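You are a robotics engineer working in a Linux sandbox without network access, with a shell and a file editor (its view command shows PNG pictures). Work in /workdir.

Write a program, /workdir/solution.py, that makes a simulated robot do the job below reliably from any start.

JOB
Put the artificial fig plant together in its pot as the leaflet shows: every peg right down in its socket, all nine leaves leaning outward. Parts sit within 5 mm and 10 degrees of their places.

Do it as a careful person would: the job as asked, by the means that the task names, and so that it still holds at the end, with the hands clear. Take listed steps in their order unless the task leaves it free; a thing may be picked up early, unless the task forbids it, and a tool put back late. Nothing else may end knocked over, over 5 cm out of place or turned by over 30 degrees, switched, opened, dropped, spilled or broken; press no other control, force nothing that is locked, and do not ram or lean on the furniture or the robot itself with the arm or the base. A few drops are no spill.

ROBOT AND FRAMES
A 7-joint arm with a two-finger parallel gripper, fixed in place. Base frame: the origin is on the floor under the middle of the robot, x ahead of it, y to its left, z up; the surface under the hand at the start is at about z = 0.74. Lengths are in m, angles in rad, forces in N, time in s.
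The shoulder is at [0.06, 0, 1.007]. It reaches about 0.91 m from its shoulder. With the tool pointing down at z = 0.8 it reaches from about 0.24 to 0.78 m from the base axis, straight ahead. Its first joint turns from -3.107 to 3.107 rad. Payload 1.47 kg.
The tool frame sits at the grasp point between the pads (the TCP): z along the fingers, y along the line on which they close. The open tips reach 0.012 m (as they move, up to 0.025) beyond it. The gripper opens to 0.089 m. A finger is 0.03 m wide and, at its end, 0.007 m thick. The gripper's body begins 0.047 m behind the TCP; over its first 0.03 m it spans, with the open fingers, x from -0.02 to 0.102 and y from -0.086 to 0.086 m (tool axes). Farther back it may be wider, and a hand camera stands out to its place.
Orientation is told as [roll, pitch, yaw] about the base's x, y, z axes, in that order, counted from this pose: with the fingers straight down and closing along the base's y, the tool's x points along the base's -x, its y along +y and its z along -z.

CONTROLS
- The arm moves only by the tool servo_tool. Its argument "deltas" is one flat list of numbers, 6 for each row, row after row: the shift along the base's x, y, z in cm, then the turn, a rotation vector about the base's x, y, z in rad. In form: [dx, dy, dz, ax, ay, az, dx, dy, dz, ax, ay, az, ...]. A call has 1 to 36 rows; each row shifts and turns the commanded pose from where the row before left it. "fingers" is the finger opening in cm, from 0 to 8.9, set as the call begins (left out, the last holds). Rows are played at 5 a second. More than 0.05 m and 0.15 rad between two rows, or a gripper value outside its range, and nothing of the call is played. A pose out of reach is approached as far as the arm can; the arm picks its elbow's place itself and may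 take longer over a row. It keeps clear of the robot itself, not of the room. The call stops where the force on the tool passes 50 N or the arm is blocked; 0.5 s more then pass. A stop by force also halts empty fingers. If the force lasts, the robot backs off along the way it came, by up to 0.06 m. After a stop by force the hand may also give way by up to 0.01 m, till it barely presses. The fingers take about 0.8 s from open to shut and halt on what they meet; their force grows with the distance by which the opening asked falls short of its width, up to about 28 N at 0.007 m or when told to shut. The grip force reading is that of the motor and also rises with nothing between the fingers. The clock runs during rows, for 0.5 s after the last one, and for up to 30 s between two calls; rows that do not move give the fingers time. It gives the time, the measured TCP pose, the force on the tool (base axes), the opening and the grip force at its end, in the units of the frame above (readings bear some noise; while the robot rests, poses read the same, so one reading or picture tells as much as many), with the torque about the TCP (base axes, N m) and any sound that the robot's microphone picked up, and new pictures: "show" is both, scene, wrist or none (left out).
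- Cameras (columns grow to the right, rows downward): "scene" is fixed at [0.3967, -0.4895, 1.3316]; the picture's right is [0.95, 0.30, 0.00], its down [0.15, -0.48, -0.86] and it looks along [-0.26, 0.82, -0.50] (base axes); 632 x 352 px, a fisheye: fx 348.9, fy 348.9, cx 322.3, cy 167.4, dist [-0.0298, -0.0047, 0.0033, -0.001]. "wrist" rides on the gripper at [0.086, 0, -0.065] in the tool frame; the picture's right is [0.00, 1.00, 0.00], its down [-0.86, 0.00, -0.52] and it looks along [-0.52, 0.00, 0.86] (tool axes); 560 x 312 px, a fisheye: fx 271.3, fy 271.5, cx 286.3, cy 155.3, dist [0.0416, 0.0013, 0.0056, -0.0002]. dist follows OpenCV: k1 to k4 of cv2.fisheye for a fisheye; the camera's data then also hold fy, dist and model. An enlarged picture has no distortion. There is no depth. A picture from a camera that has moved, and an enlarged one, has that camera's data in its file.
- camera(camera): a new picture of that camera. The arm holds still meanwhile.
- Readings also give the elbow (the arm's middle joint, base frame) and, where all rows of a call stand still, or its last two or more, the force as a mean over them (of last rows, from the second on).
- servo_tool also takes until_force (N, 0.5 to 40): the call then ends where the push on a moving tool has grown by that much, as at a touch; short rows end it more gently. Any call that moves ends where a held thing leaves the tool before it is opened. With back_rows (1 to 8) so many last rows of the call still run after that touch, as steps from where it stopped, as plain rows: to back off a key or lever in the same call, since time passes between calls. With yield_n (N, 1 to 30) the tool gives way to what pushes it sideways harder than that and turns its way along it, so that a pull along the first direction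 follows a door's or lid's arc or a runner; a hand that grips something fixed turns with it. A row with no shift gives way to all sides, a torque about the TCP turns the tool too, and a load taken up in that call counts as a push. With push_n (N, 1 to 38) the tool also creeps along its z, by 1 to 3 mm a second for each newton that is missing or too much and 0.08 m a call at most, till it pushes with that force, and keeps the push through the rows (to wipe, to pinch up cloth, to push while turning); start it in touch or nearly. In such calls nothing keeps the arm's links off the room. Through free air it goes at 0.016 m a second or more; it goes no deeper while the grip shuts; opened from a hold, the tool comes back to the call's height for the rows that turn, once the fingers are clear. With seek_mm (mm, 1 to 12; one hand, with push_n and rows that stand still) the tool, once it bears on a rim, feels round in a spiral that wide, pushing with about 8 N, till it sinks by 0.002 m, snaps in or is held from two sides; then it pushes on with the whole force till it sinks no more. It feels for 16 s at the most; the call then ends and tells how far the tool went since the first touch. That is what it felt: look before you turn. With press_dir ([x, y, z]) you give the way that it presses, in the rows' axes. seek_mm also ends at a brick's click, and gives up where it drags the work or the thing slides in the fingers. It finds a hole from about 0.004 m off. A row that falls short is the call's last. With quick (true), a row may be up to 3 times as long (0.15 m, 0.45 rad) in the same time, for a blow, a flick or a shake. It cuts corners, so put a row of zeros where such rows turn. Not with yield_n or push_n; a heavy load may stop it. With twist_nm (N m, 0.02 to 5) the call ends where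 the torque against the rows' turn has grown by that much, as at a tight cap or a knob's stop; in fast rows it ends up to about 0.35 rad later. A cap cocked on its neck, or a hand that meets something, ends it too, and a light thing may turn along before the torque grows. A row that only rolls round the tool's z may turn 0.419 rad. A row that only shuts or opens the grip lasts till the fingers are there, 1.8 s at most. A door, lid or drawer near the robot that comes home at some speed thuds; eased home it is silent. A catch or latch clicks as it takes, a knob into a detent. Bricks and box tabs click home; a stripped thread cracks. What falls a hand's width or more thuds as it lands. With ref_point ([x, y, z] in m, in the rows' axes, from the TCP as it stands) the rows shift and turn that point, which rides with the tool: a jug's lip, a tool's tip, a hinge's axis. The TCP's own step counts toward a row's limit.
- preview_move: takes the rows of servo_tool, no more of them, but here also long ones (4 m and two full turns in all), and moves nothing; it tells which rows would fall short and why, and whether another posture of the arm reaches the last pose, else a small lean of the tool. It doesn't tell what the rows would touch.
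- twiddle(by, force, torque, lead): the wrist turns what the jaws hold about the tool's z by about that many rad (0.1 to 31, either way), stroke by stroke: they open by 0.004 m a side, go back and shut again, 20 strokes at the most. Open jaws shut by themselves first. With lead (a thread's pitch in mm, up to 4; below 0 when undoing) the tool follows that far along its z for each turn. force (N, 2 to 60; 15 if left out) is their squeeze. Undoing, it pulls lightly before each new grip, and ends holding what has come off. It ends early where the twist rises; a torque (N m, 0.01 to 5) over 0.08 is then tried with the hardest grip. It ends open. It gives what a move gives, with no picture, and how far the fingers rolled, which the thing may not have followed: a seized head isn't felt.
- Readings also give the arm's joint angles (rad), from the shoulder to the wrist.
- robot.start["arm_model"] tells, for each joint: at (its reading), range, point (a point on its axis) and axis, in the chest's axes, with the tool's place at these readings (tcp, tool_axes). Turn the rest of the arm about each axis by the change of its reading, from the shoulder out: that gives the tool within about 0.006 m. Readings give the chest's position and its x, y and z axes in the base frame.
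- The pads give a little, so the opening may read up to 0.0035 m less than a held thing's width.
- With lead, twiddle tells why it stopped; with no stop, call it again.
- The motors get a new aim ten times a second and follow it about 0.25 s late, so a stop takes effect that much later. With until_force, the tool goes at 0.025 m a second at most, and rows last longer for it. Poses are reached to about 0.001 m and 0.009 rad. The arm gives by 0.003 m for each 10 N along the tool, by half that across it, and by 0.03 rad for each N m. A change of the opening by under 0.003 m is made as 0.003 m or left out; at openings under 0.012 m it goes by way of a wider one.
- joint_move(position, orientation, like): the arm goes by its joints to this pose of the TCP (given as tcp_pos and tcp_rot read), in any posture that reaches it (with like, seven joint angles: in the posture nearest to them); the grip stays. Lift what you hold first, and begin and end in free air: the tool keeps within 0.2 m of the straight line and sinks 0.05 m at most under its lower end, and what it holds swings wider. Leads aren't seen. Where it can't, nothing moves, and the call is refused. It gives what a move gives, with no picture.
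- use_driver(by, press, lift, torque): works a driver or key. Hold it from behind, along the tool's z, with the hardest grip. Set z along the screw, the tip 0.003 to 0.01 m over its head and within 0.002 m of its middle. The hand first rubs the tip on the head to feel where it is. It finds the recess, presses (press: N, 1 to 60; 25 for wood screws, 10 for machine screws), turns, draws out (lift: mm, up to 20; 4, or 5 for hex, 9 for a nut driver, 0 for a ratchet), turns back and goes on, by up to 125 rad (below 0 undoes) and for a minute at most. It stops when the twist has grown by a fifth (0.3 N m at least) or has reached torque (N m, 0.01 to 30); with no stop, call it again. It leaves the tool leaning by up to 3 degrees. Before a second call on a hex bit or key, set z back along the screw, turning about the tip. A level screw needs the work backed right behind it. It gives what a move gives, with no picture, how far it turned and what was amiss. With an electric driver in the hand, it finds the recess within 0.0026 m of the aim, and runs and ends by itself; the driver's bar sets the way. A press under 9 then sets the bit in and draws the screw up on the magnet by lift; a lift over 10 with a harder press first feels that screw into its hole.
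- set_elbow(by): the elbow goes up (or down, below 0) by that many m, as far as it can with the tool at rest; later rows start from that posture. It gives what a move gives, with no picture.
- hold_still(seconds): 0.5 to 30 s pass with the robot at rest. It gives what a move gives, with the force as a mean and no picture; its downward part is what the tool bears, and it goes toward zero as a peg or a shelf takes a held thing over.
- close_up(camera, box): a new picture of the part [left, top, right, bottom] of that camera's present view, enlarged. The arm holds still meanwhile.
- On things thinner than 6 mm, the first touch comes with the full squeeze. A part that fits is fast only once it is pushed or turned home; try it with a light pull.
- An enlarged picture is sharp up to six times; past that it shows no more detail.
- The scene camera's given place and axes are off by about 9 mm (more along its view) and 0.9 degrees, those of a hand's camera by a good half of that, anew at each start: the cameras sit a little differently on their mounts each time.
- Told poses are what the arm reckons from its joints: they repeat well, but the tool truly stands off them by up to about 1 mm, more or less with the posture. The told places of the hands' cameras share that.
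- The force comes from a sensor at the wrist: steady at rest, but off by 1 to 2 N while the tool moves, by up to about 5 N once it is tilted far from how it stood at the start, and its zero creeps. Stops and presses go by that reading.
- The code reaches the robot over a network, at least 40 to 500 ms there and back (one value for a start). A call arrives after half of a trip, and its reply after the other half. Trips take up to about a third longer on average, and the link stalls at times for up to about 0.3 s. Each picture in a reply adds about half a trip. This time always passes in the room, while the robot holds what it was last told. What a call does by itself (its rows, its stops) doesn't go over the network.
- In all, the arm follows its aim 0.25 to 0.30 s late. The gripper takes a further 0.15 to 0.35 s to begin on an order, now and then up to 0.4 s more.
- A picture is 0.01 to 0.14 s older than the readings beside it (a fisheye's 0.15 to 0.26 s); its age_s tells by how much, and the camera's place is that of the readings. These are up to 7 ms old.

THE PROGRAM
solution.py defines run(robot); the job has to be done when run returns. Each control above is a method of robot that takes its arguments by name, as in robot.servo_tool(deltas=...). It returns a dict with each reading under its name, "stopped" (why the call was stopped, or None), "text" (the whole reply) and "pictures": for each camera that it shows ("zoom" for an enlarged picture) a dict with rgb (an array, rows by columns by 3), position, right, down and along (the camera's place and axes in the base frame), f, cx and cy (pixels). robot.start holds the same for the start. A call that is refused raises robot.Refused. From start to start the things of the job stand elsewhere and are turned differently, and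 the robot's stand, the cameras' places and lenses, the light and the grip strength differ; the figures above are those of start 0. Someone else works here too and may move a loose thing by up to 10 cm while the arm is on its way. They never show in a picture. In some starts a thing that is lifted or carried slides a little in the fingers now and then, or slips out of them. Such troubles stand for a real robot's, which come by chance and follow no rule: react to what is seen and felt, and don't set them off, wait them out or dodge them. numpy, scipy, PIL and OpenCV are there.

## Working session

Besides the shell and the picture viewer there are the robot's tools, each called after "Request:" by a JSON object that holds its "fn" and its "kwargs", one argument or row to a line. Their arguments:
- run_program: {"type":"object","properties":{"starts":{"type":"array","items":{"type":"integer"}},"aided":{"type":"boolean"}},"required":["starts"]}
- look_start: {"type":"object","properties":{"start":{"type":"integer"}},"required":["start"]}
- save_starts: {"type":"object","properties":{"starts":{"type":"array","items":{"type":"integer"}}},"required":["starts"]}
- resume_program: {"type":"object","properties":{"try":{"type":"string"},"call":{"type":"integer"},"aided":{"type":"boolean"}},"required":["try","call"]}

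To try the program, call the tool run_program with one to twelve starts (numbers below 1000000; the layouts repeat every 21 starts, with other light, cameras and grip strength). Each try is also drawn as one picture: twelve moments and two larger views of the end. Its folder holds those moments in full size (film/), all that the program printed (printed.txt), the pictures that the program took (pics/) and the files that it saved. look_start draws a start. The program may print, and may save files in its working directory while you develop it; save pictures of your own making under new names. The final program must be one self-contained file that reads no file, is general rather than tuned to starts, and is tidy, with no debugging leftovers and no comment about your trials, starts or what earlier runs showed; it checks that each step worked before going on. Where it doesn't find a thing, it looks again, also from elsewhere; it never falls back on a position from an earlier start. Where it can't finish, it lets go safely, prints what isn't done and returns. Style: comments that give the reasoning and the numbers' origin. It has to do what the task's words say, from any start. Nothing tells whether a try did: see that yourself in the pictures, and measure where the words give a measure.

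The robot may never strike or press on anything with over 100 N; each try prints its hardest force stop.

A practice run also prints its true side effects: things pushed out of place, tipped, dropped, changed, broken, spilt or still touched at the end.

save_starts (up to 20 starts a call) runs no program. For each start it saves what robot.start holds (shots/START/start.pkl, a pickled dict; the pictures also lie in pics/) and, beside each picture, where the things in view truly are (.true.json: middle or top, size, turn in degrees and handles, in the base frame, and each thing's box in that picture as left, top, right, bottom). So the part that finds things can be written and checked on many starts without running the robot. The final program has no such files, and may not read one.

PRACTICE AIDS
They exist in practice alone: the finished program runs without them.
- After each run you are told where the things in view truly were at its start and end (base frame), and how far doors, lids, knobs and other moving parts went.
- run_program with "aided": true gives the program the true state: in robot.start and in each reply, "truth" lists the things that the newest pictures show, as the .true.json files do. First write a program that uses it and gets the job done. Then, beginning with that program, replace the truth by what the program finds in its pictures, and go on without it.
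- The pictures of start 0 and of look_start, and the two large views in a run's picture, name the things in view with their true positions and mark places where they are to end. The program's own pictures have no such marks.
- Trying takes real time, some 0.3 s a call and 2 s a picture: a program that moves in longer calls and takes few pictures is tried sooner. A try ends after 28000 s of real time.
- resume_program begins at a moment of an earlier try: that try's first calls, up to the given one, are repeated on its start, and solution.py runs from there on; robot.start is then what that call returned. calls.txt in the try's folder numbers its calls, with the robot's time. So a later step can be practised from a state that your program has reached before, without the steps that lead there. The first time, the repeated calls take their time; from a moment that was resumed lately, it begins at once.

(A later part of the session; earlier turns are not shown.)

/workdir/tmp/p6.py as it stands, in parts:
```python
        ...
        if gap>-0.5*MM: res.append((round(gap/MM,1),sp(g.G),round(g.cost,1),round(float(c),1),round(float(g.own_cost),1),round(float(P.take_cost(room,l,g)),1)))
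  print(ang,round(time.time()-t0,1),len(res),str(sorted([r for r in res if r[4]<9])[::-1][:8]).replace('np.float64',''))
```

```bash
cd /workdir && cat src/f_plan.py src/g_plant.py; cat dev/trace.py dev/aid.py
```

```text
# ---------------------------------------------------------------- choosing grasps

STANDOFF = 45 * MM  # the last stretch, over which the open hand moves along its own axis


def handle(part):
    """The round stretch of a part that the pads pinch: its ends along z and its diameter, in mm."""
    if part.kind == 'trunk':
        return 0, TRUNK_HEIGHT[part.size], 2 * TRUNK_RADIUS[part.size] - 0.2
    return dict(leaf=(0, COLLAR_HEIGHT, 2 * COLLAR_RADIUS), gravel=(6, 15.64, 34.1), bud=(20, 32, 14.7))[part.kind]


def centre(part):
    """The middle of a part's handle."""
    return apply(part.T, UP * np.mean(handle(part)[:2]) * MM)


def jaws(part, G):
    """A frame (part's axes) on the handle where the pads meet it: z along the handle, y across the pads."""
    low, high, _ = handle(part)
    across = unit(G[:3, 1] * (1, 1, 0))
    height = np.clip(apply(G, UP * 0.018)[2], (low + 3) * MM, (high - 3) * MM)
    return pose(np.c_[np.cross(across, UP), across, UP], UP * height)


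def centred(part, G):
    """What becomes of a grasp as the pads shut: they bring the handle midway between them and along them."""
    pivot = jaws(part, G)
    axis = np.cross(G[:3, 1], pivot[:3, 1])
    G = pose(p=pivot[:3, 3]) @ pose(rot(axis)) @ pose(p=-pivot[:3, 3]) @ G
    return G @ shift(y=apply(inv(G), pivot[:3, 3])[1])


def tight(gap, wanted, least):
    """The cost of a clearance: none from `wanted` up, and endless under `least` (mm)."""
    gap = np.asarray(gap) / MM
    return np.where(gap < least, np.inf, 2 * np.clip((wanted - gap) / (wanted - least), 0, 1) ** 2)


@functools.lru_cache(maxsize=None)
def surroundings(kind, size):
    """Points on a part apart from its handle, dense near it; for a leaf also those on the trunk that takes it."""
    shape, middle = Thing(kind, size).shape, centre(Thing(kind, size, np.eye(4)))
    fine, coarse = shape.cloud(0.6 * MM, (0,)), shape.cloud(2.5 * MM, (0,))
    own = np.r_[fine[norm(fine - middle) < 0.035], coarse[norm(coarse - middle) > 0.033]]
    if kind != 'leaf':
        return own, own[:0]
    trunk = Thing('trunk', size, inv(cups(size)[0])).cloud(0.6 * MM)
    return own, trunk[(trunk[:, 2] > -0.005) & (norm(trunk) < 0.035)]


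class Grasp:
    """A way to hold a part: G is the tool's pose in the part's axes. The hand comes with `opening` and leaves a
    socket with `release`, which is less, as there is little room in the plant."""

    def __init__(self, part, G, cost=0.0, wanted=2.5):
        self.G, self.cost, self.wanted = G, cost, wanted
        self.own, self.trunk = surroundings(part.kind, part.size)
        self.width = handle(part)[2] * MM
        self.opening = self.width + dict(leaf=8, bud=9, trunk=11, gravel=15)[part.kind] * MM
        self.release = self.width + dict(leaf=5, bud=6, trunk=8, gravel=10)[part.kind] * MM

    def gap(self, X):
        return hand_gap(apply(inv(self.G), X), self.width, 4 * MM)

    def own_cost(self):
        """The cost of how near the hand comes to the rest of the part."""
        X, gap = apply(inv(self.G), self.own), self.gap(self.own)
        for back in np.linspace(0, STANDOFF, 5):
            if gap > -MM:
                gap = hand_gap(X + UP * back, self.opening, gap)
        return tight(gap, self.wanted, -0.5)


def pinches(part, middle, spins, pitch, aside, bite, spare):
    """Tool poses whose pads close across a part's handle at the height `middle`: from any side (spin), with the
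    tool at an angle to its axis (pitch) and the handle off the pads' middle (aside). The tips go just so deep
    that `bite` mm of the handle would still lie on the pads if they were `spare` mm short."""
    low, high, width = handle(part)
    along = np.arange(low, high, 0.1) - middle
    x, z = aside + along * np.sin(pitch * DEG), -along * np.cos(pitch * DEG)
    outside = np.maximum(np.abs(x) - 11.9, 0)  # the pad is 29.4 wide, its corners rounded by 2.8, 1.35 from the tip
    needed = np.sort((z + 4.15 - np.sqrt(np.maximum(2.8 ** 2 - outside ** 2, 0)))[outside < 2.8])
    if len(needed) <= bite / 0.1:
        return []
    tool = turn(y=-pitch * DEG) @ pose(DOWN) @ shift(-aside * MM, 0, (needed[int(bite / 0.1)] + spare) * MM - tip_reach(width * MM))
    return [shift(z=middle * MM) @ turn(z=spin * DEG) @ tool for spin in spins]


@functools.lru_cache(maxsize=None)
def grasps(kind, size, final):
    """All grasps to be tried on a part; with the `final` ones it can go into the plant."""
    part = Thing(kind, size)
    if kind == 'leaf' and final:
        # In the plant the fingers pass between the blade and the top of the trunk, with 0.5 mm to spare on each
        # side at a small leaf. They keep to the middle of that gap.
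        found = []
        for spin, pitch in itertools.product(range(-20, 21, 10), range(10, 51, 5)):
            row = [Grasp(part, G) for aside in np.arange(-5, 5, 0.5) + 0.25 * pitch - 7
                   for G in pinches(part, 9, [spin], pitch, aside, 5, 2)]
            found.append(max(((min(g.gap(g.own), g.gap(g.trunk)), spin, g.G) for g in row), key=lambda f: f[0]))
        best = min(max(f[0] for f in found), 2.5 * MM)
        return [Grasp(part, G, 1.5 * max(best - gap, 0) / (best + 0.5 * MM) + (spin / 40) ** 2, 0)
                for gap, spin, G in found if gap > -0.3 * MM]
    middles, pitches, asides, bite, spare = dict(
        leaf=([7], range(-180, 180, 12), (-11, -6, 0, 6, 11), 5, 2.2),
        trunk=(handle(part)[1] - np.array([7, 18, 30]), range(-60, 61, 10) if final else range(-140, 141, 20), [0], 8, 3.5),
        bud=([26], range(-70, 71, 10), (-9, -5, 0, 5, 9), 7, 2.5), gravel=([11.5], (-10, 0, 10), [0], 4.2, 2))[kind]
    return [Grasp(part, G, (aside / 12) ** 2 + (middles[0] - middle) / 60)
            for middle, pitch, aside in itertools.product(middles, pitches, asides)
            for G in pinches(part, middle, range(0, 360, 12 if kind == 'leaf' else 20), pitch, aside, bite, spare)]


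def way_out(part):
    """The direction in which a part is lifted: along its peg if it stands, as that may be in a socket."""
    return part.T[:3, 2] if lean(part.T) < 12 * DEG else UP


def rests(part):
    """Attitudes in which a part may be put down with its lowest point at z = 0, each with a cost; the first is the
    one that it comes to rest in. A leaf falls on its belly from any tilt up to 120 degrees, where it stands on
    the tip of its blade. That is how one on its back is turned over."""
    if part.kind == 'leaf':
        lying = LYING[part.size]
        tilts = [(turn(x=roll * DEG) @ turn(y=tilt * DEG), (roll / 30) ** 2 + ((tilt - lying) / 35) ** 2)
                 for tilt in [lying, lying - 15] + list(range(120, lying + 8, -15)) for roll in (0, -20, 20, -40, 40)]
    elif part.kind == 'trunk':  # on its peg, or on its peg and two cups at the tilt that its mesh gives
        tilts = [(np.eye(4), 0)] + [(turn(y=(70, 66, 90)[part.size] * DEG)
                                     @ turn(z=(120 * j - CUP_BEARING[part.size] - 60) * DEG), 0.5) for j in range(3)]
    else:
        tilts = [(np.eye(4), 0)]
    return [(shift(z=-apply(T, part.shape.corners)[:, 2].min()) @ T, cost) for T, cost in tilts]


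def settled(part, T):
    """Where a part that is let go at T, touching the table, is likely to come to rest."""
    if part.kind != 'leaf':
        return T
    lowest = part.shape.corners[apply(T, part.shape.corners)[:, 2].argmin()]
    rest = turn(z=bearing(T[:3, 1]) - np.pi / 2) @ rests(part)[0][0]
    return shift(*apply(T, lowest) - apply(rest, lowest) * (1, 1, 0)) @ rest


def lies_over(upper, lower):
    """Whether one thing is in the way of another being lifted."""
    if norm(upper.middle - lower.middle) > upper.shape.radius + lower.shape.radius + STANDOFF:
        return False
    A, B = upper.cloud(2.5 * MM), lower.cloud(2.5 * MM)
    distance, k = cKDTree(A[:, :2]).query(B[:, :2])
    above = (A[k, 2] - B[:, 2])[distance < 2 * MM]
    return len(above) > 3 and above.mean() > 0 and above.min() < STANDOFF


Plan = collections.namedtuple('Plan', 'cost part grasp end')


class Planner:
    """Picks a grasp together with the place where the part is let go, at the least cost."""

    def __init__(self, joints, table, edge):
        self.joints, self.table, self.edge = joints, table, edge

    def room(self, part, things):
        return Room(things, self.table, centre(part))

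    def socket_room(self, part, things):
        """The room round a part in its seat. A leaf's grasps allow for its trunk already."""
        return self.room(part, [t for t in things if part.kind != 'leaf' or (t.kind, t.size) != ('trunk', part.size)])

    def slant_cost(self, T, width):
        """The cost of tool poses for their lean and their height over the table."""
        slant = np.arccos(np.clip(-T[..., 2, 2], -1, 1))
        return np.where(slant > 68 * DEG, np.inf, (slant / (45 * DEG)) ** 2 + tight(hand_bottom(T, width) - self.table, 3, 1))

    def station_cost(self, room, T, grasp, opening, way, wanted, least):
        """The cost of the hand at T, where it passes open along its own axis and shut along `way`."""
        gap = wanted * MM
        for back in np.array([0, 0.1, 0.2, 0.35, 0.55, 0.75, 1]) * STANDOFF:
            gap = room.gap(T @ shift(z=-back), opening, gap, floor=False)
            gap = room.gap(shift(*way * back) @ T, grasp.width, gap, floor=False)
            if gap < least * MM:
                return np.inf
        q = self.joints.solve(T)
        ends = [T @ shift(z=-STANDOFF), shift(*way * STANDOFF) @ T]
        postures = [q] if q is None else [q] + [self.joints.solve(E, q) for E in ends]
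        if any(p is None or not room.admits(self.joints.links(p)) for p in postures):
            return np.inf
        spare = min(np.minimum(p - self.joints.low, self.joints.high - p).min() for p in postures)
        stretch = min(p[3] for p in postures)  # the elbow's bend; a stretched arm has little reach left
        return float(tight(gap, wanted, least) + 2 * max(1 - spare / 0.25, 0) + 2 * max(1 - stretch / 0.6, 0))

    def seat_cost(self, room, seat, grasp):
        return self.station_cost(room, seat @ grasp.G, grasp, grasp.release, seat[:3, 2], 3, -2)

    def take_cost(self, room, part, grasp):
        T, way = part.T @ grasp.G, way_out(part)
        cost = grasp.own_cost
        if cost < np.inf:
            cost = cost + self.station_cost(room, T, grasp, grasp.opening, way, 4, 0.5)
        if cost < np.inf:  # there must be a way up from there, with the part
            T = shift(*way * STANDOFF) @ T
            router = Router(self.joints, room, grasp.width, apply(inv(grasp.G), part.shape.cloud(7 * MM)))
            if router.rise(T, self.joints.solve(T), self.table + 0.3) is None:
                return np.inf
        return cost

    def ranked(self, part, choices, ends):
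        """Pairs of a grasp and an end (pose, cost), with the costs that are quick to tell, cheapest first."""
        G, width = np.array([g.G for g in choices]), choices[0].width
        first = np.array([g.cost for g in choices]) + self.slant_cost(part.T @ G, width)
        usable = np.flatnonzero(first < np.inf)
        costs = np.array([first[usable] + self.slant_cost(E @ G[usable], width) + extra for E, extra in ends])
        for j, i in zip(*np.unravel_index(np.argsort(costs, axis=None)[:np.isfinite(costs).sum()], costs.shape)):
            yield costs[j, i], choices[usable[i]], j

    def direct(self, part, things, seats, good=0.0):
        """The best Plan that takes a part to one of its seats in one go, or the first that is `good` enough."""
        best, taking = Plan(8.0, part, None, None), {}
        here = self.room(part, things)
        there = functools.lru_cache()(lambda j: self.socket_room(part.at(seats[j]), things))
        for cost, grasp, j in self.ranked(part, grasps(part.kind, part.size, True), [(S, 0) for S in seats]):
            if cost > best.cost - 0.1 or best.cost < good:
                break
            if cost + taking.get(grasp, grasp.own_cost) < best.cost - 0.1:
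                cost += self.seat_cost(there(j), seats[j], grasp)
                if cost + grasp.own_cost < best.cost and grasp not in taking:
                    taking[grasp] = self.take_cost(here, part, grasp)
                best = min(best, Plan(cost + taking.get(grasp, np.inf), part, grasp, seats[j]), key=lambda p: p.cost)
        return best if best.grasp else None

    def lift(self, part, things):
        """The best Plan that takes a part so that it can be put down again; its end is only an attitude."""
        best, taking = Plan(16.0, part, None, None), {}
        here, ends = self.room(part, things), [(shift(z=self.table) @ T, cost) for T, cost in rests(part)]
        for cost, grasp, j in self.ranked(part, grasps(part.kind, part.size, False), ends):
            if cost > best.cost - 0.1:
                break
            if grasp not in taking:
                taking[grasp] = self.take_cost(here, part, grasp)
                best = min(best, Plan(cost + taking[grasp], part, grasp, ends[j][0]), key=lambda p: p.cost)
        return best if best.grasp else None

    def spots(self, part, attitude, things):
        """Shifts and turns over the table after which a part in this attitude lies free of all things; best first."""
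        cell, low = 5 * MM, self.edge.min(0) - 0.2
        free = np.zeros(np.ceil((self.edge.max(0) + 0.2 - low) / cell).astype(int)[::-1], np.uint8)
        cv2.fillConvexPoly(free, ((self.edge - low) / cell).round().astype(np.int32), 1)
        taken = np.clip((np.concatenate([t.cloud(cell) for t in things])[:, :2] - low) / cell, 0, np.array(free.shape[::-1]) - 1)
        for thing in things:
            if thing.kind == 'leaflet':
                cv2.fillConvexPoly(free, cv2.convexHull(((thing.cloud(cell)[:, :2] - low) / cell).astype(np.int32)), 0)
        free[taken[:, 1].astype(int), taken[:, 0].astype(int)] = 0
        space = ndimage.distance_transform_edt(free) * cell
        places = np.argwhere(space[::4, ::4] > 0.025)[:, ::-1] * 4 * cell + low
        outline = thinned(apply(attitude, part.shape.cloud(cell)) * (1, 1, 0), 2 * cell)
        axis = next(t for t in things if t.kind == 'pot').T[:2, 3]
        options = []
        for yaw in np.arange(0, 360, 30) * DEG:
            X = (places[:, None] + apply(turn(z=yaw), np.r_[[attitude[:3, 3]], outline])[:, :2] - low) / cell
            room = ndimage.map_coordinates(space, X.T[::-1], order=0)
            merit = np.minimum(room.min(0), 0.035) + 0.4 * np.minimum(room[0], 0.06) \
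                - 0.05 * np.abs(norm(places) - 0.52) - 0.01 * norm(places - part.middle[:2])
            for ahead in (0, 0.15):  # the hand will come from over the part and lean along it; the plant is wide
                merit -= 0.3 * np.maximum(0.32 - norm(places + ahead * np.array([np.cos(yaw), np.sin(yaw)]) - axis), 0)
            options += [(m, p, yaw) for m, p, least in zip(merit, places, room.min(0)) if least > 0.012]
        return [shift(*p) @ turn(z=yaw) for _, p, yaw in sorted(options, key=lambda o: -o[0])]

    def parking(self, part, grasp, things, cost_then):
        """Where to put down a held part. cost_then tells the cost of taking it up again from a pose."""
        ends = [(shift(z=self.table) @ T, cost) for T, cost in rests(part)]
        attitude = min(ends, key=lambda end: end[1] + self.slant_cost(end[0] @ grasp.G, grasp.width))[0]
        options = []
        for spot in self.spots(part, settled(part, attitude), things)[:1200:5]:
            end = spot @ attitude
            cost = self.station_cost(self.room(part.at(end), things), end @ grasp.G, grasp, grasp.opening, UP, 8, 3)
            if cost < 1:
                options.append((cost + min(cost_then(settled(part, end)), 20), end))
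                if options[-1][0] < 1.5 + 0.05 * len(options) or len(options) == 40:
                    break
        return min(options, key=lambda option: option[0])[1] if options else None


# ---------------------------------------------------------------- the plant and the table

# The leaflet's steps after the first, which is the pot itself.
STEPS = [('gravel', None)] + [step for k in range(3) for step in [('trunk', k)] + [('leaf', k)] * 3] + [('bud', None)]
FIXTURES = [('pot', None), ('holder', None), ('holder', None), ('leaflet', None)]


def peg_length(part):
    return dict(gravel=POT_BOSS - POT_FLOOR, trunk=TRUNK_PEG, leaf=LEAF_PEG, bud=BUD_PEG)[part.kind] * MM


def seated(part, place):
    """Whether a part is right down in its place, with half of the task's 5 mm and most of its 10 degrees."""
    off = inv(place) @ part.T
    angle = lean(off) if part.kind in ('gravel', 'bud') else norm(rotvec(off[:3, :3]))
    return off[2, 3] < 1.5 * MM and norm(off[:3, 3]) < 2.5 * MM and angle < 8 * DEG


class Plant:
    """The pot and the parts on it, in their order. Each has its `base`, its `seat` there and how it `sits`."""

    def __init__(self, pot):
        self.pot, self.parts = pot, []

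    def base(self, part):
        k = {'gravel': -1, 'bud': 2, 'leaf': part.size}.get(part.kind, (part.size or 0) - 1)
        return next((p for p in self.parts if (p.kind, p.size) == ('trunk', k)), self.pot)

    def seats(self, part):
        """The free places for a part, in its base's axes."""
        base = self.base(part)
        if part.kind == 'leaf':
            taken = [p.seat for p in self.parts if p.name == part.name]
            return [S for S in cups(part.size) if not any(np.allclose(S, used) for used in taken)]
        if part.kind == 'trunk':
            return top(part.size - 1)
        height = POT_FLOOR if part.kind == 'gravel' else TRUNK_HEIGHT[base.size]
        return [shift(z=height * MM) @ turn(z=a * DEG) for a in range(0, 360, 40)]

    def attach(self, part, seat):
        part.base, part.seat = self.base(part), seat
        part.sits = inv(part.base.T) @ part.T
        self.parts.append(part)

    def carry(self, moved):
        """Takes in a new pose of one member: those that sit on it go along."""
        for part in self.parts:
            if part is moved:
                part.sits = inv(part.base.T) @ part.T
            part.T = part.base.T @ part.sits

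    def before(self, part):
        """The plant as it will stand when the last part of this kind and size is due."""
        plant = Plant(self.pot)
        plant.parts = list(self.parts)
        last = max(k for k, step in enumerate(STEPS) if step == (part.kind, part.size))
        for step in STEPS[len(self.parts):last]:
            ghost = Thing(*step)
            seat = plant.seats(ghost)[0]
            ghost.T = plant.base(ghost).T @ seat @ turn(y=DROOP * (ghost.kind == 'leaf'))
            plant.attach(ghost, seat)
        return plant

    def places(self, part):
        """The free places for a part, in the base frame."""
        return [self.base(part).T @ S for S in self.seats(part)]


class Order:
    """Decides which part is moved next: into the plant, or aside first."""
    EASY = 4.0  # a plan that costs more is not used if there is a way round it

    def __init__(self, planner, plant, things):
        self.planner, self.plant, self.things = planner, plant, things
        self.loose = [t for t in things if (t.kind, t.size) in STEPS and t not in plant.parts]

    def without(self, *gone):
        return [t for t in self.things if t not in gone]

    def into_plant(self, part, *gone):
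        return self.planner.direct(part, self.without(part, *gone), self.plant.places(part))

    def aside(self, part, *gone):
        return self.planner.lift(part, self.without(part, *gone))

    def later(self, part, T):
        """The cost of taking a part that lies at T into the plant when its turn comes."""
        plant = self.plant.before(part)
        fixed = [t for t in self.things if t not in self.loose + self.plant.parts + [part]] + plant.parts
        plan = self.planner.direct(part.at(T), fixed, plant.places(part), good=1.5)
        return plan.cost if plan else np.inf

    def freeing(self, part, depth=2):
        """The plan that sets a part aside, or else a neighbour that is in its way."""
        near = sorted((t for t in self.loose if t is not part and norm(t.middle - part.T[:3, 3]) < 0.2),
                      key=lambda t: norm(t.cloud(7 * MM) - part.T[:3, 3]).min())
        over = [t for t in near if lies_over(t, part)]
        own = self.aside(part)
        if own and (not depth or not over and own.cost < 2 * self.EASY):
            return own
        for other in (over or near[:3]) if depth else ():
            helped = self.aside(part, other)
            if over or helped and (not own or helped.cost < own.cost - 1):
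                plan = self.freeing(other, depth - 1)
                if plan:
                    return plan
        return own

    def next(self, kind, size):
        """The next part to take, and whether it goes into the plant."""
        axis = self.plant.pot.T[:2, 3]
        due = sorted((t for t in self.loose if (t.kind, t.size) == (kind, size)), key=lambda t: norm(t.T[:2, 3] - axis))
        plans = [plan for plan in map(self.into_plant, due) if plan]
        ready = [plan for plan in plans if plan.cost < self.EASY and not any(
            lies_over(t, plan.part) for t in self.loose if t is not plan.part)]
        if ready and kind == 'leaf':
            # Leaves spread over the table, so what they would put out of reach is moved while there is room.
            for part in self.loose:
                if part is not ready[0].part and norm(part.T[:2, 3] - axis) < 0.3 and not part.parked:
                    plan = self.later(part, part.T) > self.EASY and self.freeing(part)
                    if plan and not plan.part.parked:
                        return plan.part, False
        if ready:
            return ready[0].part, True
        for part in due:
            plan = part.parked < 3 and self.freeing(part)
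            if plan and plan.part.parked < 3:
                return plan.part, False
        if plans:
            return min(plans, key=lambda plan: plan.cost).part, True
        raise Setback('no way to take a ' + Thing(kind, size).name)
# ---- development tracing: wraps the job's steps, logs fits and saves overlays
import traceback, builtins
JOB=[None]; LOGF=open('log.txt','w'); TRUTH={}
def L(*a):
    j=JOB[0]; t=j.hand.reply.get('time',0) if j else 0
    LOGF.write('%6.1f #%d '%(t,NCALL[0])+' '.join(str(x) for x in a)+'\n'); LOGF.flush()
_print=print
def print(*a):
    L('>>',*a)
    if not str(a[0]).endswith(' is in.'): _print('%.0f'%JOB[0].hand.reply.get('time',0),*a)
NCALL=[0]; DEEP=[0]
_fit=fit
def fit(thing,views,others,sigma,reach,pivot=None,**how):
    T0=thing.T; a=_fit(thing,views,others,sigma,reach,pivot,**how)
    if not DEEP[0]:
        P=pose(p=thing.shape.middle) if pivot is None else pivot
        if thing.kind in('leaf','trunk','bud') and pivot is None: P=pose(p=UP*np.mean(handle(thing)[:2])*MM)
        L('   fit',thing.name,'r%.1f'%(reach/MM),'a %.2f'%a,[round(float(agreement([t])),2) for t in thing.traces] if len(views)>1 else '',six(inv(T0@P)@thing.T@P))
        v=views[-1]; v.tr=getattr(v,'tr',{}); v.tr[id(thing)]=thing.traces
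        if not hasattr(v,'n'): NSHOT[0]+=1; v.n='v%03d_%d_%s_%s.jpg'%(NSHOT[0],NCALL[0],PHASE[0],thing.name.replace(' ','_'))
        cv2.imwrite(v.n,overlay(v,[t for tr in v.tr.values() for t in tr])[...,::-1],[1,80])
    return a
PHASE=['']
def quiet(cls,name):
    f=getattr(cls,name)
    def g(*a,**k):
        DEEP[0]+=1
        try: return f(*a,**k)
        finally: DEEP[0]-=1
    setattr(cls,name,g)
quiet(Scene,'find'); quiet(Scene,'gone')
def gdesc(G):
    z=-G[:3,2]; y=G[:3,1]; psi=np.degrees(np.arctan2(-y[0],y[1])); zz=turn(z=-psi*DEG)[:3,:3]@z; return 'spin %.0f pitch %.0f'%(psi,np.degrees(np.arctan2(-zz[0],zz[2])))
def traced(name):
    f=getattr(Job,name)
    def g(self,*a,**k):
        PHASE[0]=name; t0=time.process_time(); L(name.upper(),*[x.name+' '+str(x.T[:3,3].round(3))+' tilt %.0f'%(lean(x.T)/DEG) if isinstance(x,Thing) else gdesc(x.G) if isinstance(x,Grasp) else x for x in a])
        try: return f(self,*a,**k)
        finally:
            if name in('survey','search'): L('  things',*['%s %s %.0f;'%(t.name,t.middle.round(3),lean(t.T)/DEG) for t in self.things if not self.in_plant(t)],'missing',self.missing())
            if name in('survey','gauge'): L('  camera',six(self.hand.error),'table %.4f'%self.table)
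            if name=='insert' and self.plant.parts: p=self.plant.parts[-1]; L('  sits',p.name,six(inv(p.seat)@p.sits),'lean %.1f'%(lean(p.T)/DEG))
            if name in('survey','search','gauge','insert','park'):
                pickle.dump(dump(self),open('state_%d.pkl'%NCALL[0],'wb'))
    setattr(Job,name,g)
def dump(j):
    ix=lambda t:j.things.index(t)
    return dict(error=j.hand.error,table=j.table,white=j.scene.white,edge=j.scene.edge,things=[(t.kind,t.size,t.T,t.parked) for t in j.things],clues=j.clues,T=j.hand.T,
                held=j.held and (j.held.kind,j.held.size,j.grasp.G,j.bound_for_plant),plant=j.plant and (ix(j.plant.pot) if j.plant.pot in j.things else None,[(ix(p),p.seat) for p in j.plant.parts if p in j.things]))
def restore(j,d):
    j.hand.error=d['error']; j.table=d['table']; s=j.scene=Scene.__new__(Scene); s.table,s.white,s.edge=d['table'],d['white'],d['edge']; s.things=[]; j.clues=d['clues']
    for k,z,T,n in d['things']: s.things.append(Thing(k,z,T)); s.things[-1].parked=n
    if d['plant']:
        j.plant=Plant(s.things[d['plant'][0]]); j.planner=Planner(j.hand.joints,j.table,s.edge)
        for i,seat in d['plant'][1]: j.plant.attach(s.things[i],seat)
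    if d['held']: k,z,G,b=d['held']; j.held=Thing(k,z,j.hand.T@inv(G)); j.grasp=Grasp(j.held,G); j.bound_for_plant=b
for n in ('survey','search','gauge','take','pinch','insert','park','let_go'): traced(n)
class Spy:
    def __init__(s,r): s.r=r; s.start=r.start; s.Refused=r.Refused
    def __getattr__(s,n):
        f=getattr(s.r,n)
        def g(**k):
            rep=f(**k); NCALL[0]+=1
            if n in('servo_tool','joint_move'):
                L('  ',n[:5],len(k.get('deltas',()))//6,{a:round(b,2) for a,b in k.items() if a in('fingers','until_force')},'p',rep['tcp_pos'],'F',rep['wrist_force'],'w',rep['width'],rep['stopped'] or '',rep.get('sound') or '')
            if n=='camera' and SAVE_WIDE: cv2.imwrite('w%04d.jpg'%NCALL[0],np.asarray(rep['pictures']['wrist']['rgb'])[::-1,::-1,::-1])
            if n=='camera': WIDE.append((NCALL[0],rep['pictures']['wrist'],JOB[0].hand.opening))
            for t in rep.get('truth') or []:
                old=TRUTH.setdefault(t['name'],[]); c=np.array(t['centre'])
                if not any(norm(c-o)<0.004 for o in old): old.append(c); L('      truth',t['name'],t['centre'],t.get('tilt'))
            return rep
        return g
SAVE_WIDE=False; WIDE=[]; STATE=None; STOP=99
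_Job=Job; _run=run
class Job(_Job):
    def __init__(self,robot):
        JOB[0]=self; _Job.__init__(self,robot)
        if STATE: restore(self,pickle.loads(STATE))
    def advance(self):
        if self.done>=STOP: raise KeyboardInterrupt
        _Job.advance(self)
def run(robot):
    t0=time.process_time()
    try: _run(Spy(robot))
    except KeyboardInterrupt: pass
    except Exception: L(traceback.format_exc()); _print(traceback.format_exc()[-900:])
    _print('done',JOB[0].done,'cpu %.0f'%(time.process_time()-t0))
    pickle.dump(dict(wide=WIDE,start=robot.start,error=JOB[0].hand.error),open('wide.pkl','wb'))
# ---- development helpers
import pickle, time, os
def overlay(view,traces,z=1,flip=True):
    im=cv2.resize((255*(view.rgb/255.)**0.75).astype(np.uint8),None,fx=z,fy=z,interpolation=cv2.INTER_CUBIC)
    for t in traces:
        if t.view is view:
            for u,h in zip(t.u,t.hits()):
                x,y=np.round((u+0.5)*z-0.5).astype(int); im[y:y+2,x:x+2]=(255,255,0) if h else (255,0,0)
    return np.ascontiguousarray(im[::-1,::-1] if flip else im)
NSHOT=[0]
def shot(name,view,things=()):
    NSHOT[0]+=1
    cv2.imwrite('v%03d_%s.jpg'%(NSHOT[0],name.replace(' ','_')),overlay(view,[t for th in things for t in getattr(th,'traces',[])])[...,::-1])
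def six(T): return np.round(np.r_[T[:3,3]/MM,rotvec(T[:3,:3])/DEG],2).tolist()
def from_truth(t):
    n=t['name']; c=np.array(t['centre']); R=turn(z=t['yaw']*DEG)
    if 'leaflet' in n: return Thing('leaflet',None,shift(c[0],c[1],0.74)@R@turn(z=np.pi/2))
    if 'holder' in n: return Thing('holder',None,shift(c[0],c[1],0.74)@R@turn(z=np.pi/2))
    if 'pot' in n: return Thing('pot',None,shift(c[0],c[1],0.74)@R@turn(z=60*DEG))
    if 'gravel' in n: return Thing('gravel',None,shift(c[0],c[1],c[2]-0.008))
    if 'bud' in n: return Thing('bud',None,shift(c[0],c[1],c[2]-0.0185))
    if 'trunk' in n:
        th=Thing('trunk',LENGTHS.index(n.split()[0])); m=apply(turn(z=60*DEG),th.shape.corners); m=(m.min(0)+m.max(0))/2
        th.T=shift(*c)@R@shift(*-m)@turn(z=60*DEG); return th
    if 'leaf' in n:
        th=Thing('leaf',SIZES.index(n.split()[0])); th.T=shift(*c)@R@turn(y=t['tilt']*DEG)@shift(*-th.shape.middle); return th
```

Request:
{"fn": "run_program", "kwargs": {
  "starts": [1],
  "aided": true
}}

```text
start 1: the program ran to its end; ended at 880 s after 498 calls; force stops 1, the hardest at 54 N; side effects: fig leaf01 is still touched; picture: runs/015_start1/film.png
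truly, at the start (base frame, m): white plant pot middle [0.496, -0.13, 0.784], turned -95.0 degrees; gravel bed middle [0.309, -0.127, 0.748], turned -119.0 degrees; long trunk piece middle [0.361, 0.007, 0.782], turned -101.0 degrees; large plastic leaf middle [0.602, 0.092, 0.744], turned 68.0 degrees; large plastic leaf middle [0.527, 0.243, 0.797], turned 0.0 degrees; large plastic leaf middle [0.608, 0.386, 0.744], turned -26.0 degrees; medium trunk piece middle [0.274, 0.224, 0.777], turned 17.0 degrees; medium plastic leaf middle [0.551, -0.346, 0.8], turned 0.0 degrees; medium plastic leaf middle [0.551, -0.426, 0.8], turned 0.0 degrees; medium plastic leaf middle [0.551, -0.506, 0.8], turned 0.0 degrees; short trunk piece middle [0.375, 0.238, 0.778], turned 153.0 degrees; small plastic leaf middle [0.394, -0.254, 0.744], turned -24.0 degrees; small plastic leaf middle [0.293, -0.345, 0.744], turned 45.0 degrees; small plastic leaf middle [0.391, -0.471, 0.759], turned -4.0 degrees; plastic bud middle [0.388, -0.522, 0.784], turned -90.0 degrees; stem holder middle [0.422, 0.243, 0.753], turned -90.0 degrees
truly, at the end (base frame, m): white plant pot middle [0.603, 0.047, 0.792], turned 126.0 degrees; gravel bed middle [0.601, 0.055, 0.827], turned -166.0 degrees; long trunk piece middle [0.595, 0.056, 0.859], turned -116.0 degrees; large plastic leaf middle [0.683, 0.091, 0.917], turned 5.0 degrees; large plastic leaf middle [0.545, 0.153, 0.884], turned 127.0 degrees; large plastic leaf middle [0.643, 0.18, 0.744], turned 0.0 degrees; medium trunk piece middle [0.274, 0.224, 0.777], turned 17.0 degrees; medium plastic leaf middle [0.279, -0.466, 0.744], turned -90.0 degrees; medium plastic leaf middle [0.551, -0.426, 0.8], turned 0.0 degrees; medium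 plastic leaf middle [0.551, -0.506, 0.8], turned 0.0 degrees; short trunk piece middle [0.375, 0.238, 0.778], turned 153.0 degrees; small plastic leaf middle [0.36, 0.419, 0.744], turned 0.0 degrees; small plastic leaf middle [0.293, -0.345, 0.744], turned 45.0 degrees; small plastic leaf middle [0.391, -0.471, 0.759], turned -4.0 degrees; plastic bud middle [0.388, -0.522, 0.784], turned -90.0 degrees; stem holder middle [0.421, 0.243, 0.753], turned -90.0 degrees
350 Setback: the large leaf did not stay in its socket.
627 Setback: the plant is not where it was.
636 Setback: the arm stopped short (None).
638 Setback: the arm stopped short (None).
640 Setback: the arm stopped short (None).
833 Setback: the hand met something.
841 Setback: the hand met something.
849 Setback: the hand met something.
856 Setback: the hand met something.
864 Setback: the hand met something.
872 Setback: the hand met something.
880 Setback: the hand met something.
done 3 cpu 76
```

```bash
cd /workdir && cat src/e_find.py
```

```text
# ---------------------------------------------------------------- finding things
# Each picture is sorted into colour classes, and the pictures are cast back into a grid over the table. A thing
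# shows there as a patch of its own shape; its mesh is slid over the grid, and the best places are then checked
# against the edges in the pictures.

COLOUR = dict(leaf='green', bud='green', trunk='brown', gravel='black', pot='pale', holder='wood', leaflet='pale')
LYING = (41, 52, 62)  # degrees by which the three leaves lean when they rest on peg and blade; from their meshes


def bluish(rgb):
    """The table top is the only blue thing of any size."""
    r, g, b = np.moveaxis(rgb.astype(float), -1, 0)
    return (b > 1.08 * r) & (g < 1.05 * b) & (b > 40)


def classes(view, white):
    """How well each pixel fits each class, from 0 to 1. Colours count relative to the table's (`white`), which
    takes out the camera's cast; the bounds lie half way between the values measured on the things."""
    r, g, b = np.moveaxis(np.log((cv2.GaussianBlur(view.rgb.astype(np.float32), (0, 0), 0.8) + 2) / white), -1, 0)
    warm, green, bright = r - b, g - (r + b) / 2, np.float32((r + g + b) / 3)
    spot = cv2.morphologyEx(bright, cv2.MORPH_BLACKHAT, cv2.getStructuringElement(cv2.MORPH_ELLIPSE, (15, 15)))

    def over(value, bound, soft):
        return np.clip((value - bound) / (2 * soft) + 0.5, 0, 1)

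    leafy, woody = over(green, 0.2, 0.08), over(warm, 0.55, 0.1)
    grey = over(warm, 0.17, 0.07) * (1 - woody) * (1 - leafy)
    return dict(green=leafy, table=1 - over(warm, 0.17, 0.07), wood=woody * (1 - leafy),
                brown=over(warm, 0.45, 0.1) * (1 - leafy) * over(-bright, 0.5, 0.35),
                black=grey * over(-bright, 0.75, 0.15), pale=grey * over(bright, -0.65, 0.15),
                hole=cv2.dilate(over(spot, 0.6, 0.25), np.ones((3, 3))) * (1 - leafy))


class Grid:
    """For each cell over a stretch of table and each class, the share of the views that see that class there.
    The pixels of the fingers and of things already known do not count."""

    def __init__(self, views, white, names, known, low, high, cell, table):
        self.low, self.cell, self.table = np.asarray(low, float), cell, table
        self.count = nx, ny, nz = np.ceil((high - self.low) / cell).astype(int)
        ground = self.low[:2] + cell * np.stack(np.meshgrid(np.arange(nx), np.arange(ny)), -1)
        sums = np.zeros((nz, ny, nx, len(names) + 1), np.float32)
        for view in views:
            eye, found = view.T[:3, 3], classes(view, white)
            image = np.stack([found[name] for name in names] + [np.ones(view.rgb.shape[:2])], -1).astype(np.float32)
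            image[view.handed() | view.covered(known)] = 0
            u = view.project(np.dstack([ground, np.full((ny, nx), table)])).astype(np.float32)
            near = (1 / (((ground - eye[:2]) ** 2).sum(2) + (eye[2] - table) ** 2)).astype(np.float32)
            flat = cv2.remap(image, u[..., 0], u[..., 1], cv2.INTER_LINEAR) * near[..., None] ** 1.5
            cx, cy = (eye[:2] - self.low[:2]) / cell
            for k, z in enumerate(self.low[2] + cell * np.arange(nz)):
                s = (eye[2] - z) / (eye[2] - table)  # a higher layer is the table's picture shrunk towards the eye
                if s > 0.15:
                    sums[k] += cv2.warpAffine(flat, np.array([[s, 0, cx - s * cx], [0, s, cy - s * cy]]), (nx, ny))
        # A view from 0.4 m weighs 16. The 6 keeps what only one view shows from counting in full.
        self.share = {name: sums[..., k] / (sums[..., -1] + 6) for k, name in enumerate(names)}

    def places(self, cells):
        """The x and y of cells given as rows and columns."""
        return self.low[:2] + self.cell * np.asarray(cells)[:, ::-1]

    def score(self, poses, name, points, weights):
        X = (points @ poses[:, :3, :3].transpose(0, 2, 1) + poses[:, None, :3, 3] - self.low) / self.cell
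        return ndimage.map_coordinates(self.share[name], X.T[::-1], order=1).T @ weights


def attitudes(thing):
    """The ways in which a thing may rest: its tilt, and heights (mm) of its lowest point above the table."""
    if thing.kind == 'leaf':  # in a holder; on peg and blade, maybe across a rail; on its back
        tilts = [LYING[thing.size] + d for d in (-14, 0, 14)] + [-140, -122]
        return [(turn(y=DROOP), [RAIL - LEAF_PEG])] + [
            (turn(x=roll * DEG) @ turn(y=tilt * DEG), [0, 12, RAIL]) for tilt in tilts for roll in (-22, 0, 22)]
    if thing.kind == 'trunk':  # on its peg; on two cups with peg or top; on its top
        between_cups = turn(z=-(CUP_BEARING[thing.size] + 60) * DEG)
        return [(turn(y=tilt * DEG) @ between_cups, [0, 6, RAIL]) for tilt in (0, 65, 85, 128, 180)]
    if thing.kind == 'bud':
        return [(np.eye(4), [0, RAIL - BUD_PEG]), (turn(y=88 * DEG), [0, 8, RAIL])]
    return [(np.eye(4), [0, 8, RAIL] if thing.kind == 'gravel' else [0])]


def stencil(thing, tilt, gap, count):
    """A class, with points (in the thing's axes) that should show it and points `gap` beside them that should
    not. The first weigh 1 in all and the others -1."""
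    name, dense = COLOUR[thing.kind], apply(tilt, thing.shape.cloud(gap / 2))
    if thing.kind == 'leaflet':  # it hides what is behind it, so only its footprint stands out
        dense = dense * (1, 1, 0)
    if thing.kind == 'trunk' and lean(tilt) < 0.1:  # a trunk hardly shows against a holder, but its sockets do
        name, gap, dense = 'hole', 1.3 * gap, apply(tilt, np.array([S[:3, 3] for S in cups(thing.size) + top(thing.size)[:1]]))
    random = np.random.default_rng(0)
    inside = dense[random.permutation(len(dense))[:count]]
    beside = (dense[:, None] + np.c_[circle(gap, 6), np.zeros(6)]).reshape(-1, 3)
    squeeze = (1, 1, 0.4)  # the views are from above, so they tell heights less well
    beside = thinned(beside[cKDTree(dense * squeeze).query(beside * squeeze)[0] > 0.7 * gap], gap / 2)
    beside = beside[random.permutation(len(beside))[:count]]
    return (name, apply(inv(tilt), np.r_[inside, beside]),
            np.r_[np.full(len(inside), 1 / len(inside)), np.full(len(beside), -1 / len(beside))])


def guesses(grid, thing):
    """Poses at which a thing's shape shows in a grid, as things with a score."""
    gap, (nx, ny, _) = 1.8 * grid.cell, grid.count
    whole = dict(pot=1, gravel=1).get(thing.kind, 360)
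    turns = np.arange(0, whole, 15 if thing.kind in ('leaf', 'bud') else 7.5) * DEG
    found = []
    for tilt, heights in attitudes(thing):
        name, points, weights = stencil(thing, tilt, gap, 70)
        share, stride = grid.share[name], 1 if name == 'hole' else 2
        cells = np.argwhere(ndimage.maximum_filter(share.max(0), 3)[::stride, ::stride] > 0.4) * stride
        centred = tilt @ pose(p=-points[weights > 0].mean(0))
        floor = grid.table - apply(centred, thing.shape.corners)[:, 2].min()
        tries = [shift(z=floor + height * MM) @ turn(z=a) @ centred for height in heights for a in turns]
        steps = [np.round((apply(T, points) - UP * grid.low[2]) / grid.cell).astype(int) @ (1, nx, nx * ny) for T in tries]
        scores = np.array([share.take((cells @ (nx, 1))[:, None] + step, mode='clip') @ weights for step in steps])
        for k, i in zip(*np.unravel_index(np.argsort(-scores, axis=None)[:400], scores.shape)):
            if scores[k, i] > 0.12:
                found.append((scores[k, i], shift(*grid.places(cells[i:i + 1])[0]) @ tries[k], tilt))
    kept, middles = [], np.zeros((0, 3))
    for score, T, tilt in sorted(found, key=lambda f: -f[0]):  # the best four unlike ones in each neighbourhood
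        guess = thing.at(T)
        near = np.flatnonzero(norm(middles - guess.middle) < 5 * gap)
        if len(kept) < 48 and len(near) < 4 and not any(alike(guess, kept[k], 2.5 * gap) for k in near):
            guess.tilt = tilt
            kept, middles = kept + [guess], np.r_[middles, [guess.middle]]
    random = np.random.default_rng(0)
    for guess in kept:  # each is shaken into place by ever smaller random steps
        marks = stencil(thing, guess.tilt, gap, 160)
        free = np.array([1, 1, 1, 1, 1, 1] if lean(guess.tilt) > 0.1 else [1, 1, 0.3, 0, 0, 1])
        for size in np.geomspace(1, 0.15, 14):
            steps = random.normal(size=(24, 6)) * free * size * grid.cell
            steps[0] = 0
            poses = np.tile(guess.T, (len(steps), 1, 1))
            R = Rotation.from_rotvec(steps[:, 3:] * 1.5 / thing.shape.radius).as_matrix()
            poses[:, :3, :3] = R @ guess.T[:3, :3]
            poses[:, :3, 3] = guess.middle + steps[:, :3] + R @ (guess.T[:3, 3] - guess.middle)
            scores = grid.score(poses, *marks)
            guess.T, guess.score = poses[scores.argmax()], scores.max()
    return kept


def alike(a, b, within):
    """Whether two things are of one kind and lie in nearly the same way, allowing for their symmetry."""
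    if a.name != b.name or norm(a.middle - b.middle) > within:
        return False
    order = dict(trunk=3, pot=24, gravel=24, bud=24).get(a.kind, 1)
    R = a.T[:3, :3].T @ b.T[:3, :3]
    spin = wrap(order * np.arctan2(R[1, 0] - R[0, 1], R[0, 0] + R[1, 1])) / order
    return np.hypot(np.arccos(np.clip(R[2, 2], -1, 1)), spin) * a.shape.radius < within


def shared(a, b, within):
    """The share of a's surface that lies near b's."""
    if norm(a.middle - b.middle) > a.shape.radius + b.shape.radius:
        return 0.0
    return (cKDTree(b.cloud(7 * MM)).query(a.cloud(7 * MM))[0] < within).mean()


def in_sight(thing, view, mask):
    """The share of a thing that a view shows outside a mask."""
    X = thing.cloud(max(7 * MM, thing.shape.radius / 10))
    u = view.project(X)
    u = u[view.shows(u)].astype(int)
    return (~mask[u[:, 1], u[:, 0]]).sum() / len(X)


def best_views(thing, views, count):
    """The views that show most of a thing, and largest."""
    worth = np.array([in_sight(thing, view, view.handed()) / norm(thing.middle - view.T[:3, 3]) for view in views])
    return [views[k] for k in np.argsort(-worth)[:count] if worth[k] > 0.3 * worth.max()]


def settle(thing, views, others, reach, **how):
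    """Fits a loose thing that may be about `reach` from where it is thought to be."""
    d = reach / 2 / MM
    a = min(d * MM / thing.shape.radius * 1.5 / DEG, 8)
    level = thing.kind not in ('leaf', 'trunk', 'bud', 'gravel')
    tip = 0.2 if level else min(a, 2) if lean(thing.T) < 0.1 else a
    return fit(thing, views, others, [d, d, min(d, 2) if level else d, tip, tip, a], reach, **how)


def recognise(grid, views, wanted, known, enough):
    """Finds as many as it can of the wanted things (kinds and sizes, one entry for each), best first."""
    wanted, found = list(wanted), []
    pool = [g for kind, size in dict.fromkeys(wanted) for g in guesses(grid, Thing(kind, size))]
    pool = [g for g in sorted(pool, key=lambda g: -g.score) if g.score > 0.15]
    for _ in range(len(wanted) + 6):
        pool = [g for g in pool if (g.kind, g.size) in wanted]
        if not pool:
            break
        rivals = pool[:1]
        for g in pool[1:]:
            if len(rivals) < 5 and g.score > 0.6 * pool[0].score and shared(g, pool[0], 3 * grid.cell) > 0.4:
                if not any(alike(g, r, 2 * grid.cell) for r in rivals):
                    rivals.append(g)
        pool = [g for g in pool if not any(alike(g, r, 2 * grid.cell) for r in rivals)]
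        for g in rivals:
            chosen = best_views(g, views, 4)
            g.agreement = settle(g, chosen, known + found, 2 * grid.cell, starts=16, count=200) if chosen else 0
            # An outline may also fit by slipping onto a thing found before, or onto a smaller copy in front of it.
            twins = [t for t in known + found if COLOUR[t.kind] == COLOUR[g.kind] and t.kind != 'leaflet'
                     and norm(t.middle - g.middle) < 0.15]
            if twins and sum(in_sight(g, v, v.covered(twins)) - 0.3 * in_sight(g, v, v.handed()) for v in chosen) < 0:
                g.agreement = 0
        best = max(rivals, key=lambda g: g.agreement + 0.3 * g.score)
        if best.agreement > enough:
            wanted.remove((best.kind, best.size))
            found.append(best)
            pool = [g for g in pool if shared(g, best, 3 * grid.cell) < 0.5]
    return found


class Scene:
    """The table and the things known on it."""

    def __init__(self, views, table):
        self.things, self.table = [], table
        pixels = np.concatenate([view.rgb[::4, ::4].reshape(-1, 3) for view in views])
        self.white = np.median(pixels[bluish(pixels)], 0).astype(np.float32) + 2
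        grid = Grid(views, self.white, ['table'], [], (-1.25, -1.25, table), (1.25, 1.25, table + MM), 0.01, table)
        patches = ndimage.label(ndimage.binary_opening(grid.share['table'][0] > 0.4, iterations=2))[0]
        top = grid.places(np.argwhere(patches == np.bincount(patches.ravel())[1:].argmax() + 1))
        self.edge = cv2.convexHull(top.astype(np.float32))[:, 0].astype(float)

    def inside(self, place):
        """How far a point lies within the table's edge."""
        return cv2.pointPolygonTest(self.edge.astype(np.float32), (float(place[0]), float(place[1])), True)

    def find(self, views, wanted, around=None):
        """Adds those of the wanted things that the views show, anywhere on the table or around a point."""
        wanted, low, high = list(wanted), self.edge.min(0) - 0.06, self.edge.max(0) + 0.06
        if around is not None:
            low, high = np.maximum(low, around[:2] - 0.32), np.minimum(high, around[:2] + 0.32)

        def take(grid, kinds, enough):
            for thing in recognise(grid, views, [w for w in wanted if w[0] in kinds], self.things, enough):
                wanted.remove((thing.kind, thing.size))
                self.things.append(thing)

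        if any(kind in ('pot', 'holder', 'leaflet') for kind, _ in wanted):
            grid = Grid(views, self.white, ['wood', 'pale'], self.things, np.r_[low, self.table],
                        np.r_[high, self.table + 0.28], 0.01, self.table)
            on_table = np.zeros(grid.count[1::-1], np.uint8)  # the floor is wood as well
            cv2.fillConvexPoly(on_table, ((self.edge - low) / grid.cell).round().astype(np.int32), 1)
            for share in grid.share.values():
                share *= ndimage.binary_dilation(on_table, iterations=4)
            for kind, enough in (('pot', 0.45), ('holder', 0.4), ('leaflet', 0.7)):
                take(grid, [kind], enough)
        # What is found in one round is masked in the next, which brings out what it half hid.
        for enough in (0.75, 0.62, 0.55):
            if any(kind not in ('pot', 'holder', 'leaflet') for kind, _ in wanted):
                grid = Grid(views, self.white, ['green', 'brown', 'black', 'hole'],
                            [t for t in self.things if t.kind != 'holder'], np.r_[low, self.table - 0.016],
                            np.r_[high, self.table + 0.13], 0.004, self.table)
                take(grid, ['leaf', 'bud'], enough)
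                take(grid, ['gravel'], enough)
                take(grid, ['trunk'], enough - 0.12)  # brown on wood has weak edges

    def gone(self, thing, view):
        """Whether a fisheye picture shows that a thing is no longer where it was."""
        if in_sight(thing, view, view.handed()) < 0.6:
            return False
        trial = thing.at(thing.T)
        agrees = settle(trial, [view], [t for t in self.things if t is not thing], 4 * MM, starts=8, count=200)
        return agrees < 0.4 and sum(t.silhouette.sum() for t in trial.traces) > 50
```

```bash
cd /workdir/runs/015_start1 && grep -n -E ">>|TAKE|PARK|INSERT|sits|truth.*pot|SEARCH" log.txt | sed 's/np.float64//g; s/, /,/g; s/  */ /g' | cut -c1-170 | head -90
```

```text
3: 0.0 #1 truth white plant pot [0.496,-0.13,0.784] 0
64: 100.1 #53 TAKE gravel bed [ 0.309 -0.126 0.74 ] tilt 1 True
80: 137.9 #67 INSERT
111: 167.4 #84 sits gravel bed [-0.11,0.81,0.96,0.32,-0.43,0.21] lean 0.6
112: 167.4 #84 >> The gravel bed is in.
113: 167.4 #84 TAKE long trunk [0.363 0.016 0.759] tilt 0 True
128: 190.9 #97 INSERT
152: 215.9 #110 sits long trunk [-0.18,0.01,-0.09,0.05,0.08,0.4] lean 0.1
153: 215.9 #110 >> The long trunk is in.
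154: 215.9 #110 TAKE small leaf [ 0.357 -0.237 0.75 ] tilt 62 False
171: 237.9 #125 PARK
184: 256.0 #133 TAKE large leaf [0.578 0.034 0.752] tilt 41 True
201: 277.5 #148 INSERT
228: 299.2 #162 sits large leaf [-1.21,-0.17,1.22,-0.48,-0.69,-2.05] lean 2.0
229: 299.2 #162 >> The large leaf is in.
230: 299.2 #162 TAKE large leaf [0.473 0.243 0.766] tilt 3 True
248: 323.5 #178 INSERT
280: 349.8 #194 sits large leaf [-1.21,-0.17,1.22,-0.48,-0.69,-2.05] lean 2.9
281: 349.8 #194 >> Setback: the large leaf did not stay in its socket.
282: 349.8 #194 SEARCH
330: 533.3 #285 truth white plant pot [0.536,0.015,0.784] 0
339: 552.8 #291 TAKE medium leaf [ 0.512 -0.346 0.765] tilt 3 False
356: 581.0 #306 PARK
370: 596.8 #314 TAKE large leaf [0.553 0.412 0.752] tilt 41 True
372: 596.8 #315 truth white plant pot [0.587,0.067,0.784] 0
393: 620.7 #330 INSERT
398: 627.1 #332 sits large leaf [-1.21,-0.17,1.22,-0.48,-0.69,-2.05] lean 2.9
399: 627.1 #332 >> Setback: the plant is not where it was.
400: 627.1 #332 PARK
403: 628.4 #334 truth white plant pot [0.594,0.071,0.788] 5
409: 635.5 #334 >> Setback: the arm stopped short (None).
410: 635.5 #334 PARK
412: 635.5 #335 truth white plant pot [0.587,0.078,0.794] 16
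418: 637.8 #335 >> Setback: the arm stopped short (None).
419: 637.8 #335 PARK
422: 639.8 #336 >> Setback: the arm stopped short (None).
423: 639.8 #336 PARK
438: 646.8 #343 truth white plant pot [0.595,0.065,0.784] 0
444: 649.7 #344 SEARCH
453: 668.4 #357 TAKE large leaf [0.559 0.259 0.752] tilt 43 True
471: 695.6 #373 PARK
485: 708.3 #381 SEARCH
493: 727.2 #391 TAKE large leaf [0.589 0.2 0.753] tilt 41 True
495: 727.2 #392 truth white plant pot [0.608,0.061,0.789] 7
501: 737.6 #393 truth white plant pot [0.623,0.067,0.796] 21
507: 739.6 #394 truth white plant pot [0.615,0.048,0.784] 0
529: 757.4 #408 PARK
543: 769.4 #416 SEARCH
552: 788.6 #429 TAKE large leaf [0.571 0.176 0.752] tilt 43 True
571: 814.3 #442 PARK
584: 826.4 #450 TAKE large leaf [0.58 0.18 0.753] tilt 41 True
586: 826.4 #451 truth white plant pot [0.629,0.039,0.784] 0
593: 829.0 #454 truth white plant pot [0.623,0.046,0.79] 9
604: 833.2 #456 >> Setback: the hand met something.
605: 833.2 #456 TAKE large leaf [0.58 0.18 0.753] tilt 41 True
613: 836.6 #461 truth white plant pot [0.619,0.046,0.791] 10
622: 840.9 #463 >> Setback: the hand met something.
623: 840.9 #463 TAKE large leaf [0.58 0.18 0.753] tilt 41 True
626: 842.8 #465 truth white plant pot [0.621,0.04,0.784] 0
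635: 846.8 #470 truth white plant pot [0.615,0.048,0.792] 12
636: 848.6 #470 >> Setback: the hand met something.
637: 848.6 #470 TAKE large leaf [0.58 0.18 0.753] tilt 40 True
646: 854.5 #477 truth white plant pot [0.611,0.048,0.792] 13
651: 856.4 #477 >> Setback: the hand met something.
652: 856.4 #477 TAKE large leaf [0.58 0.18 0.754] tilt 41 True
655: 858.2 #479 truth white plant pot [0.615,0.038,0.784] 0
667: 864.1 #484 >> Setback: the hand met something.
668: 864.1 #484 TAKE large leaf [0.58 0.18 0.753] tilt 41 True
671: 865.9 #486 truth white plant pot [0.611,0.038,0.784] 0
678: 867.6 #489 truth white plant pot [0.607,0.046,0.791] 11
684: 871.8 #491 >> Setback: the hand met something.
685: 871.8 #491 TAKE large leaf [0.58 0.18 0.754] tilt 41 True
696: 877.7 #498 truth white plant pot [0.603,0.047,0.792] 12
699: 879.6 #498 >> Setback: the hand met something.
```

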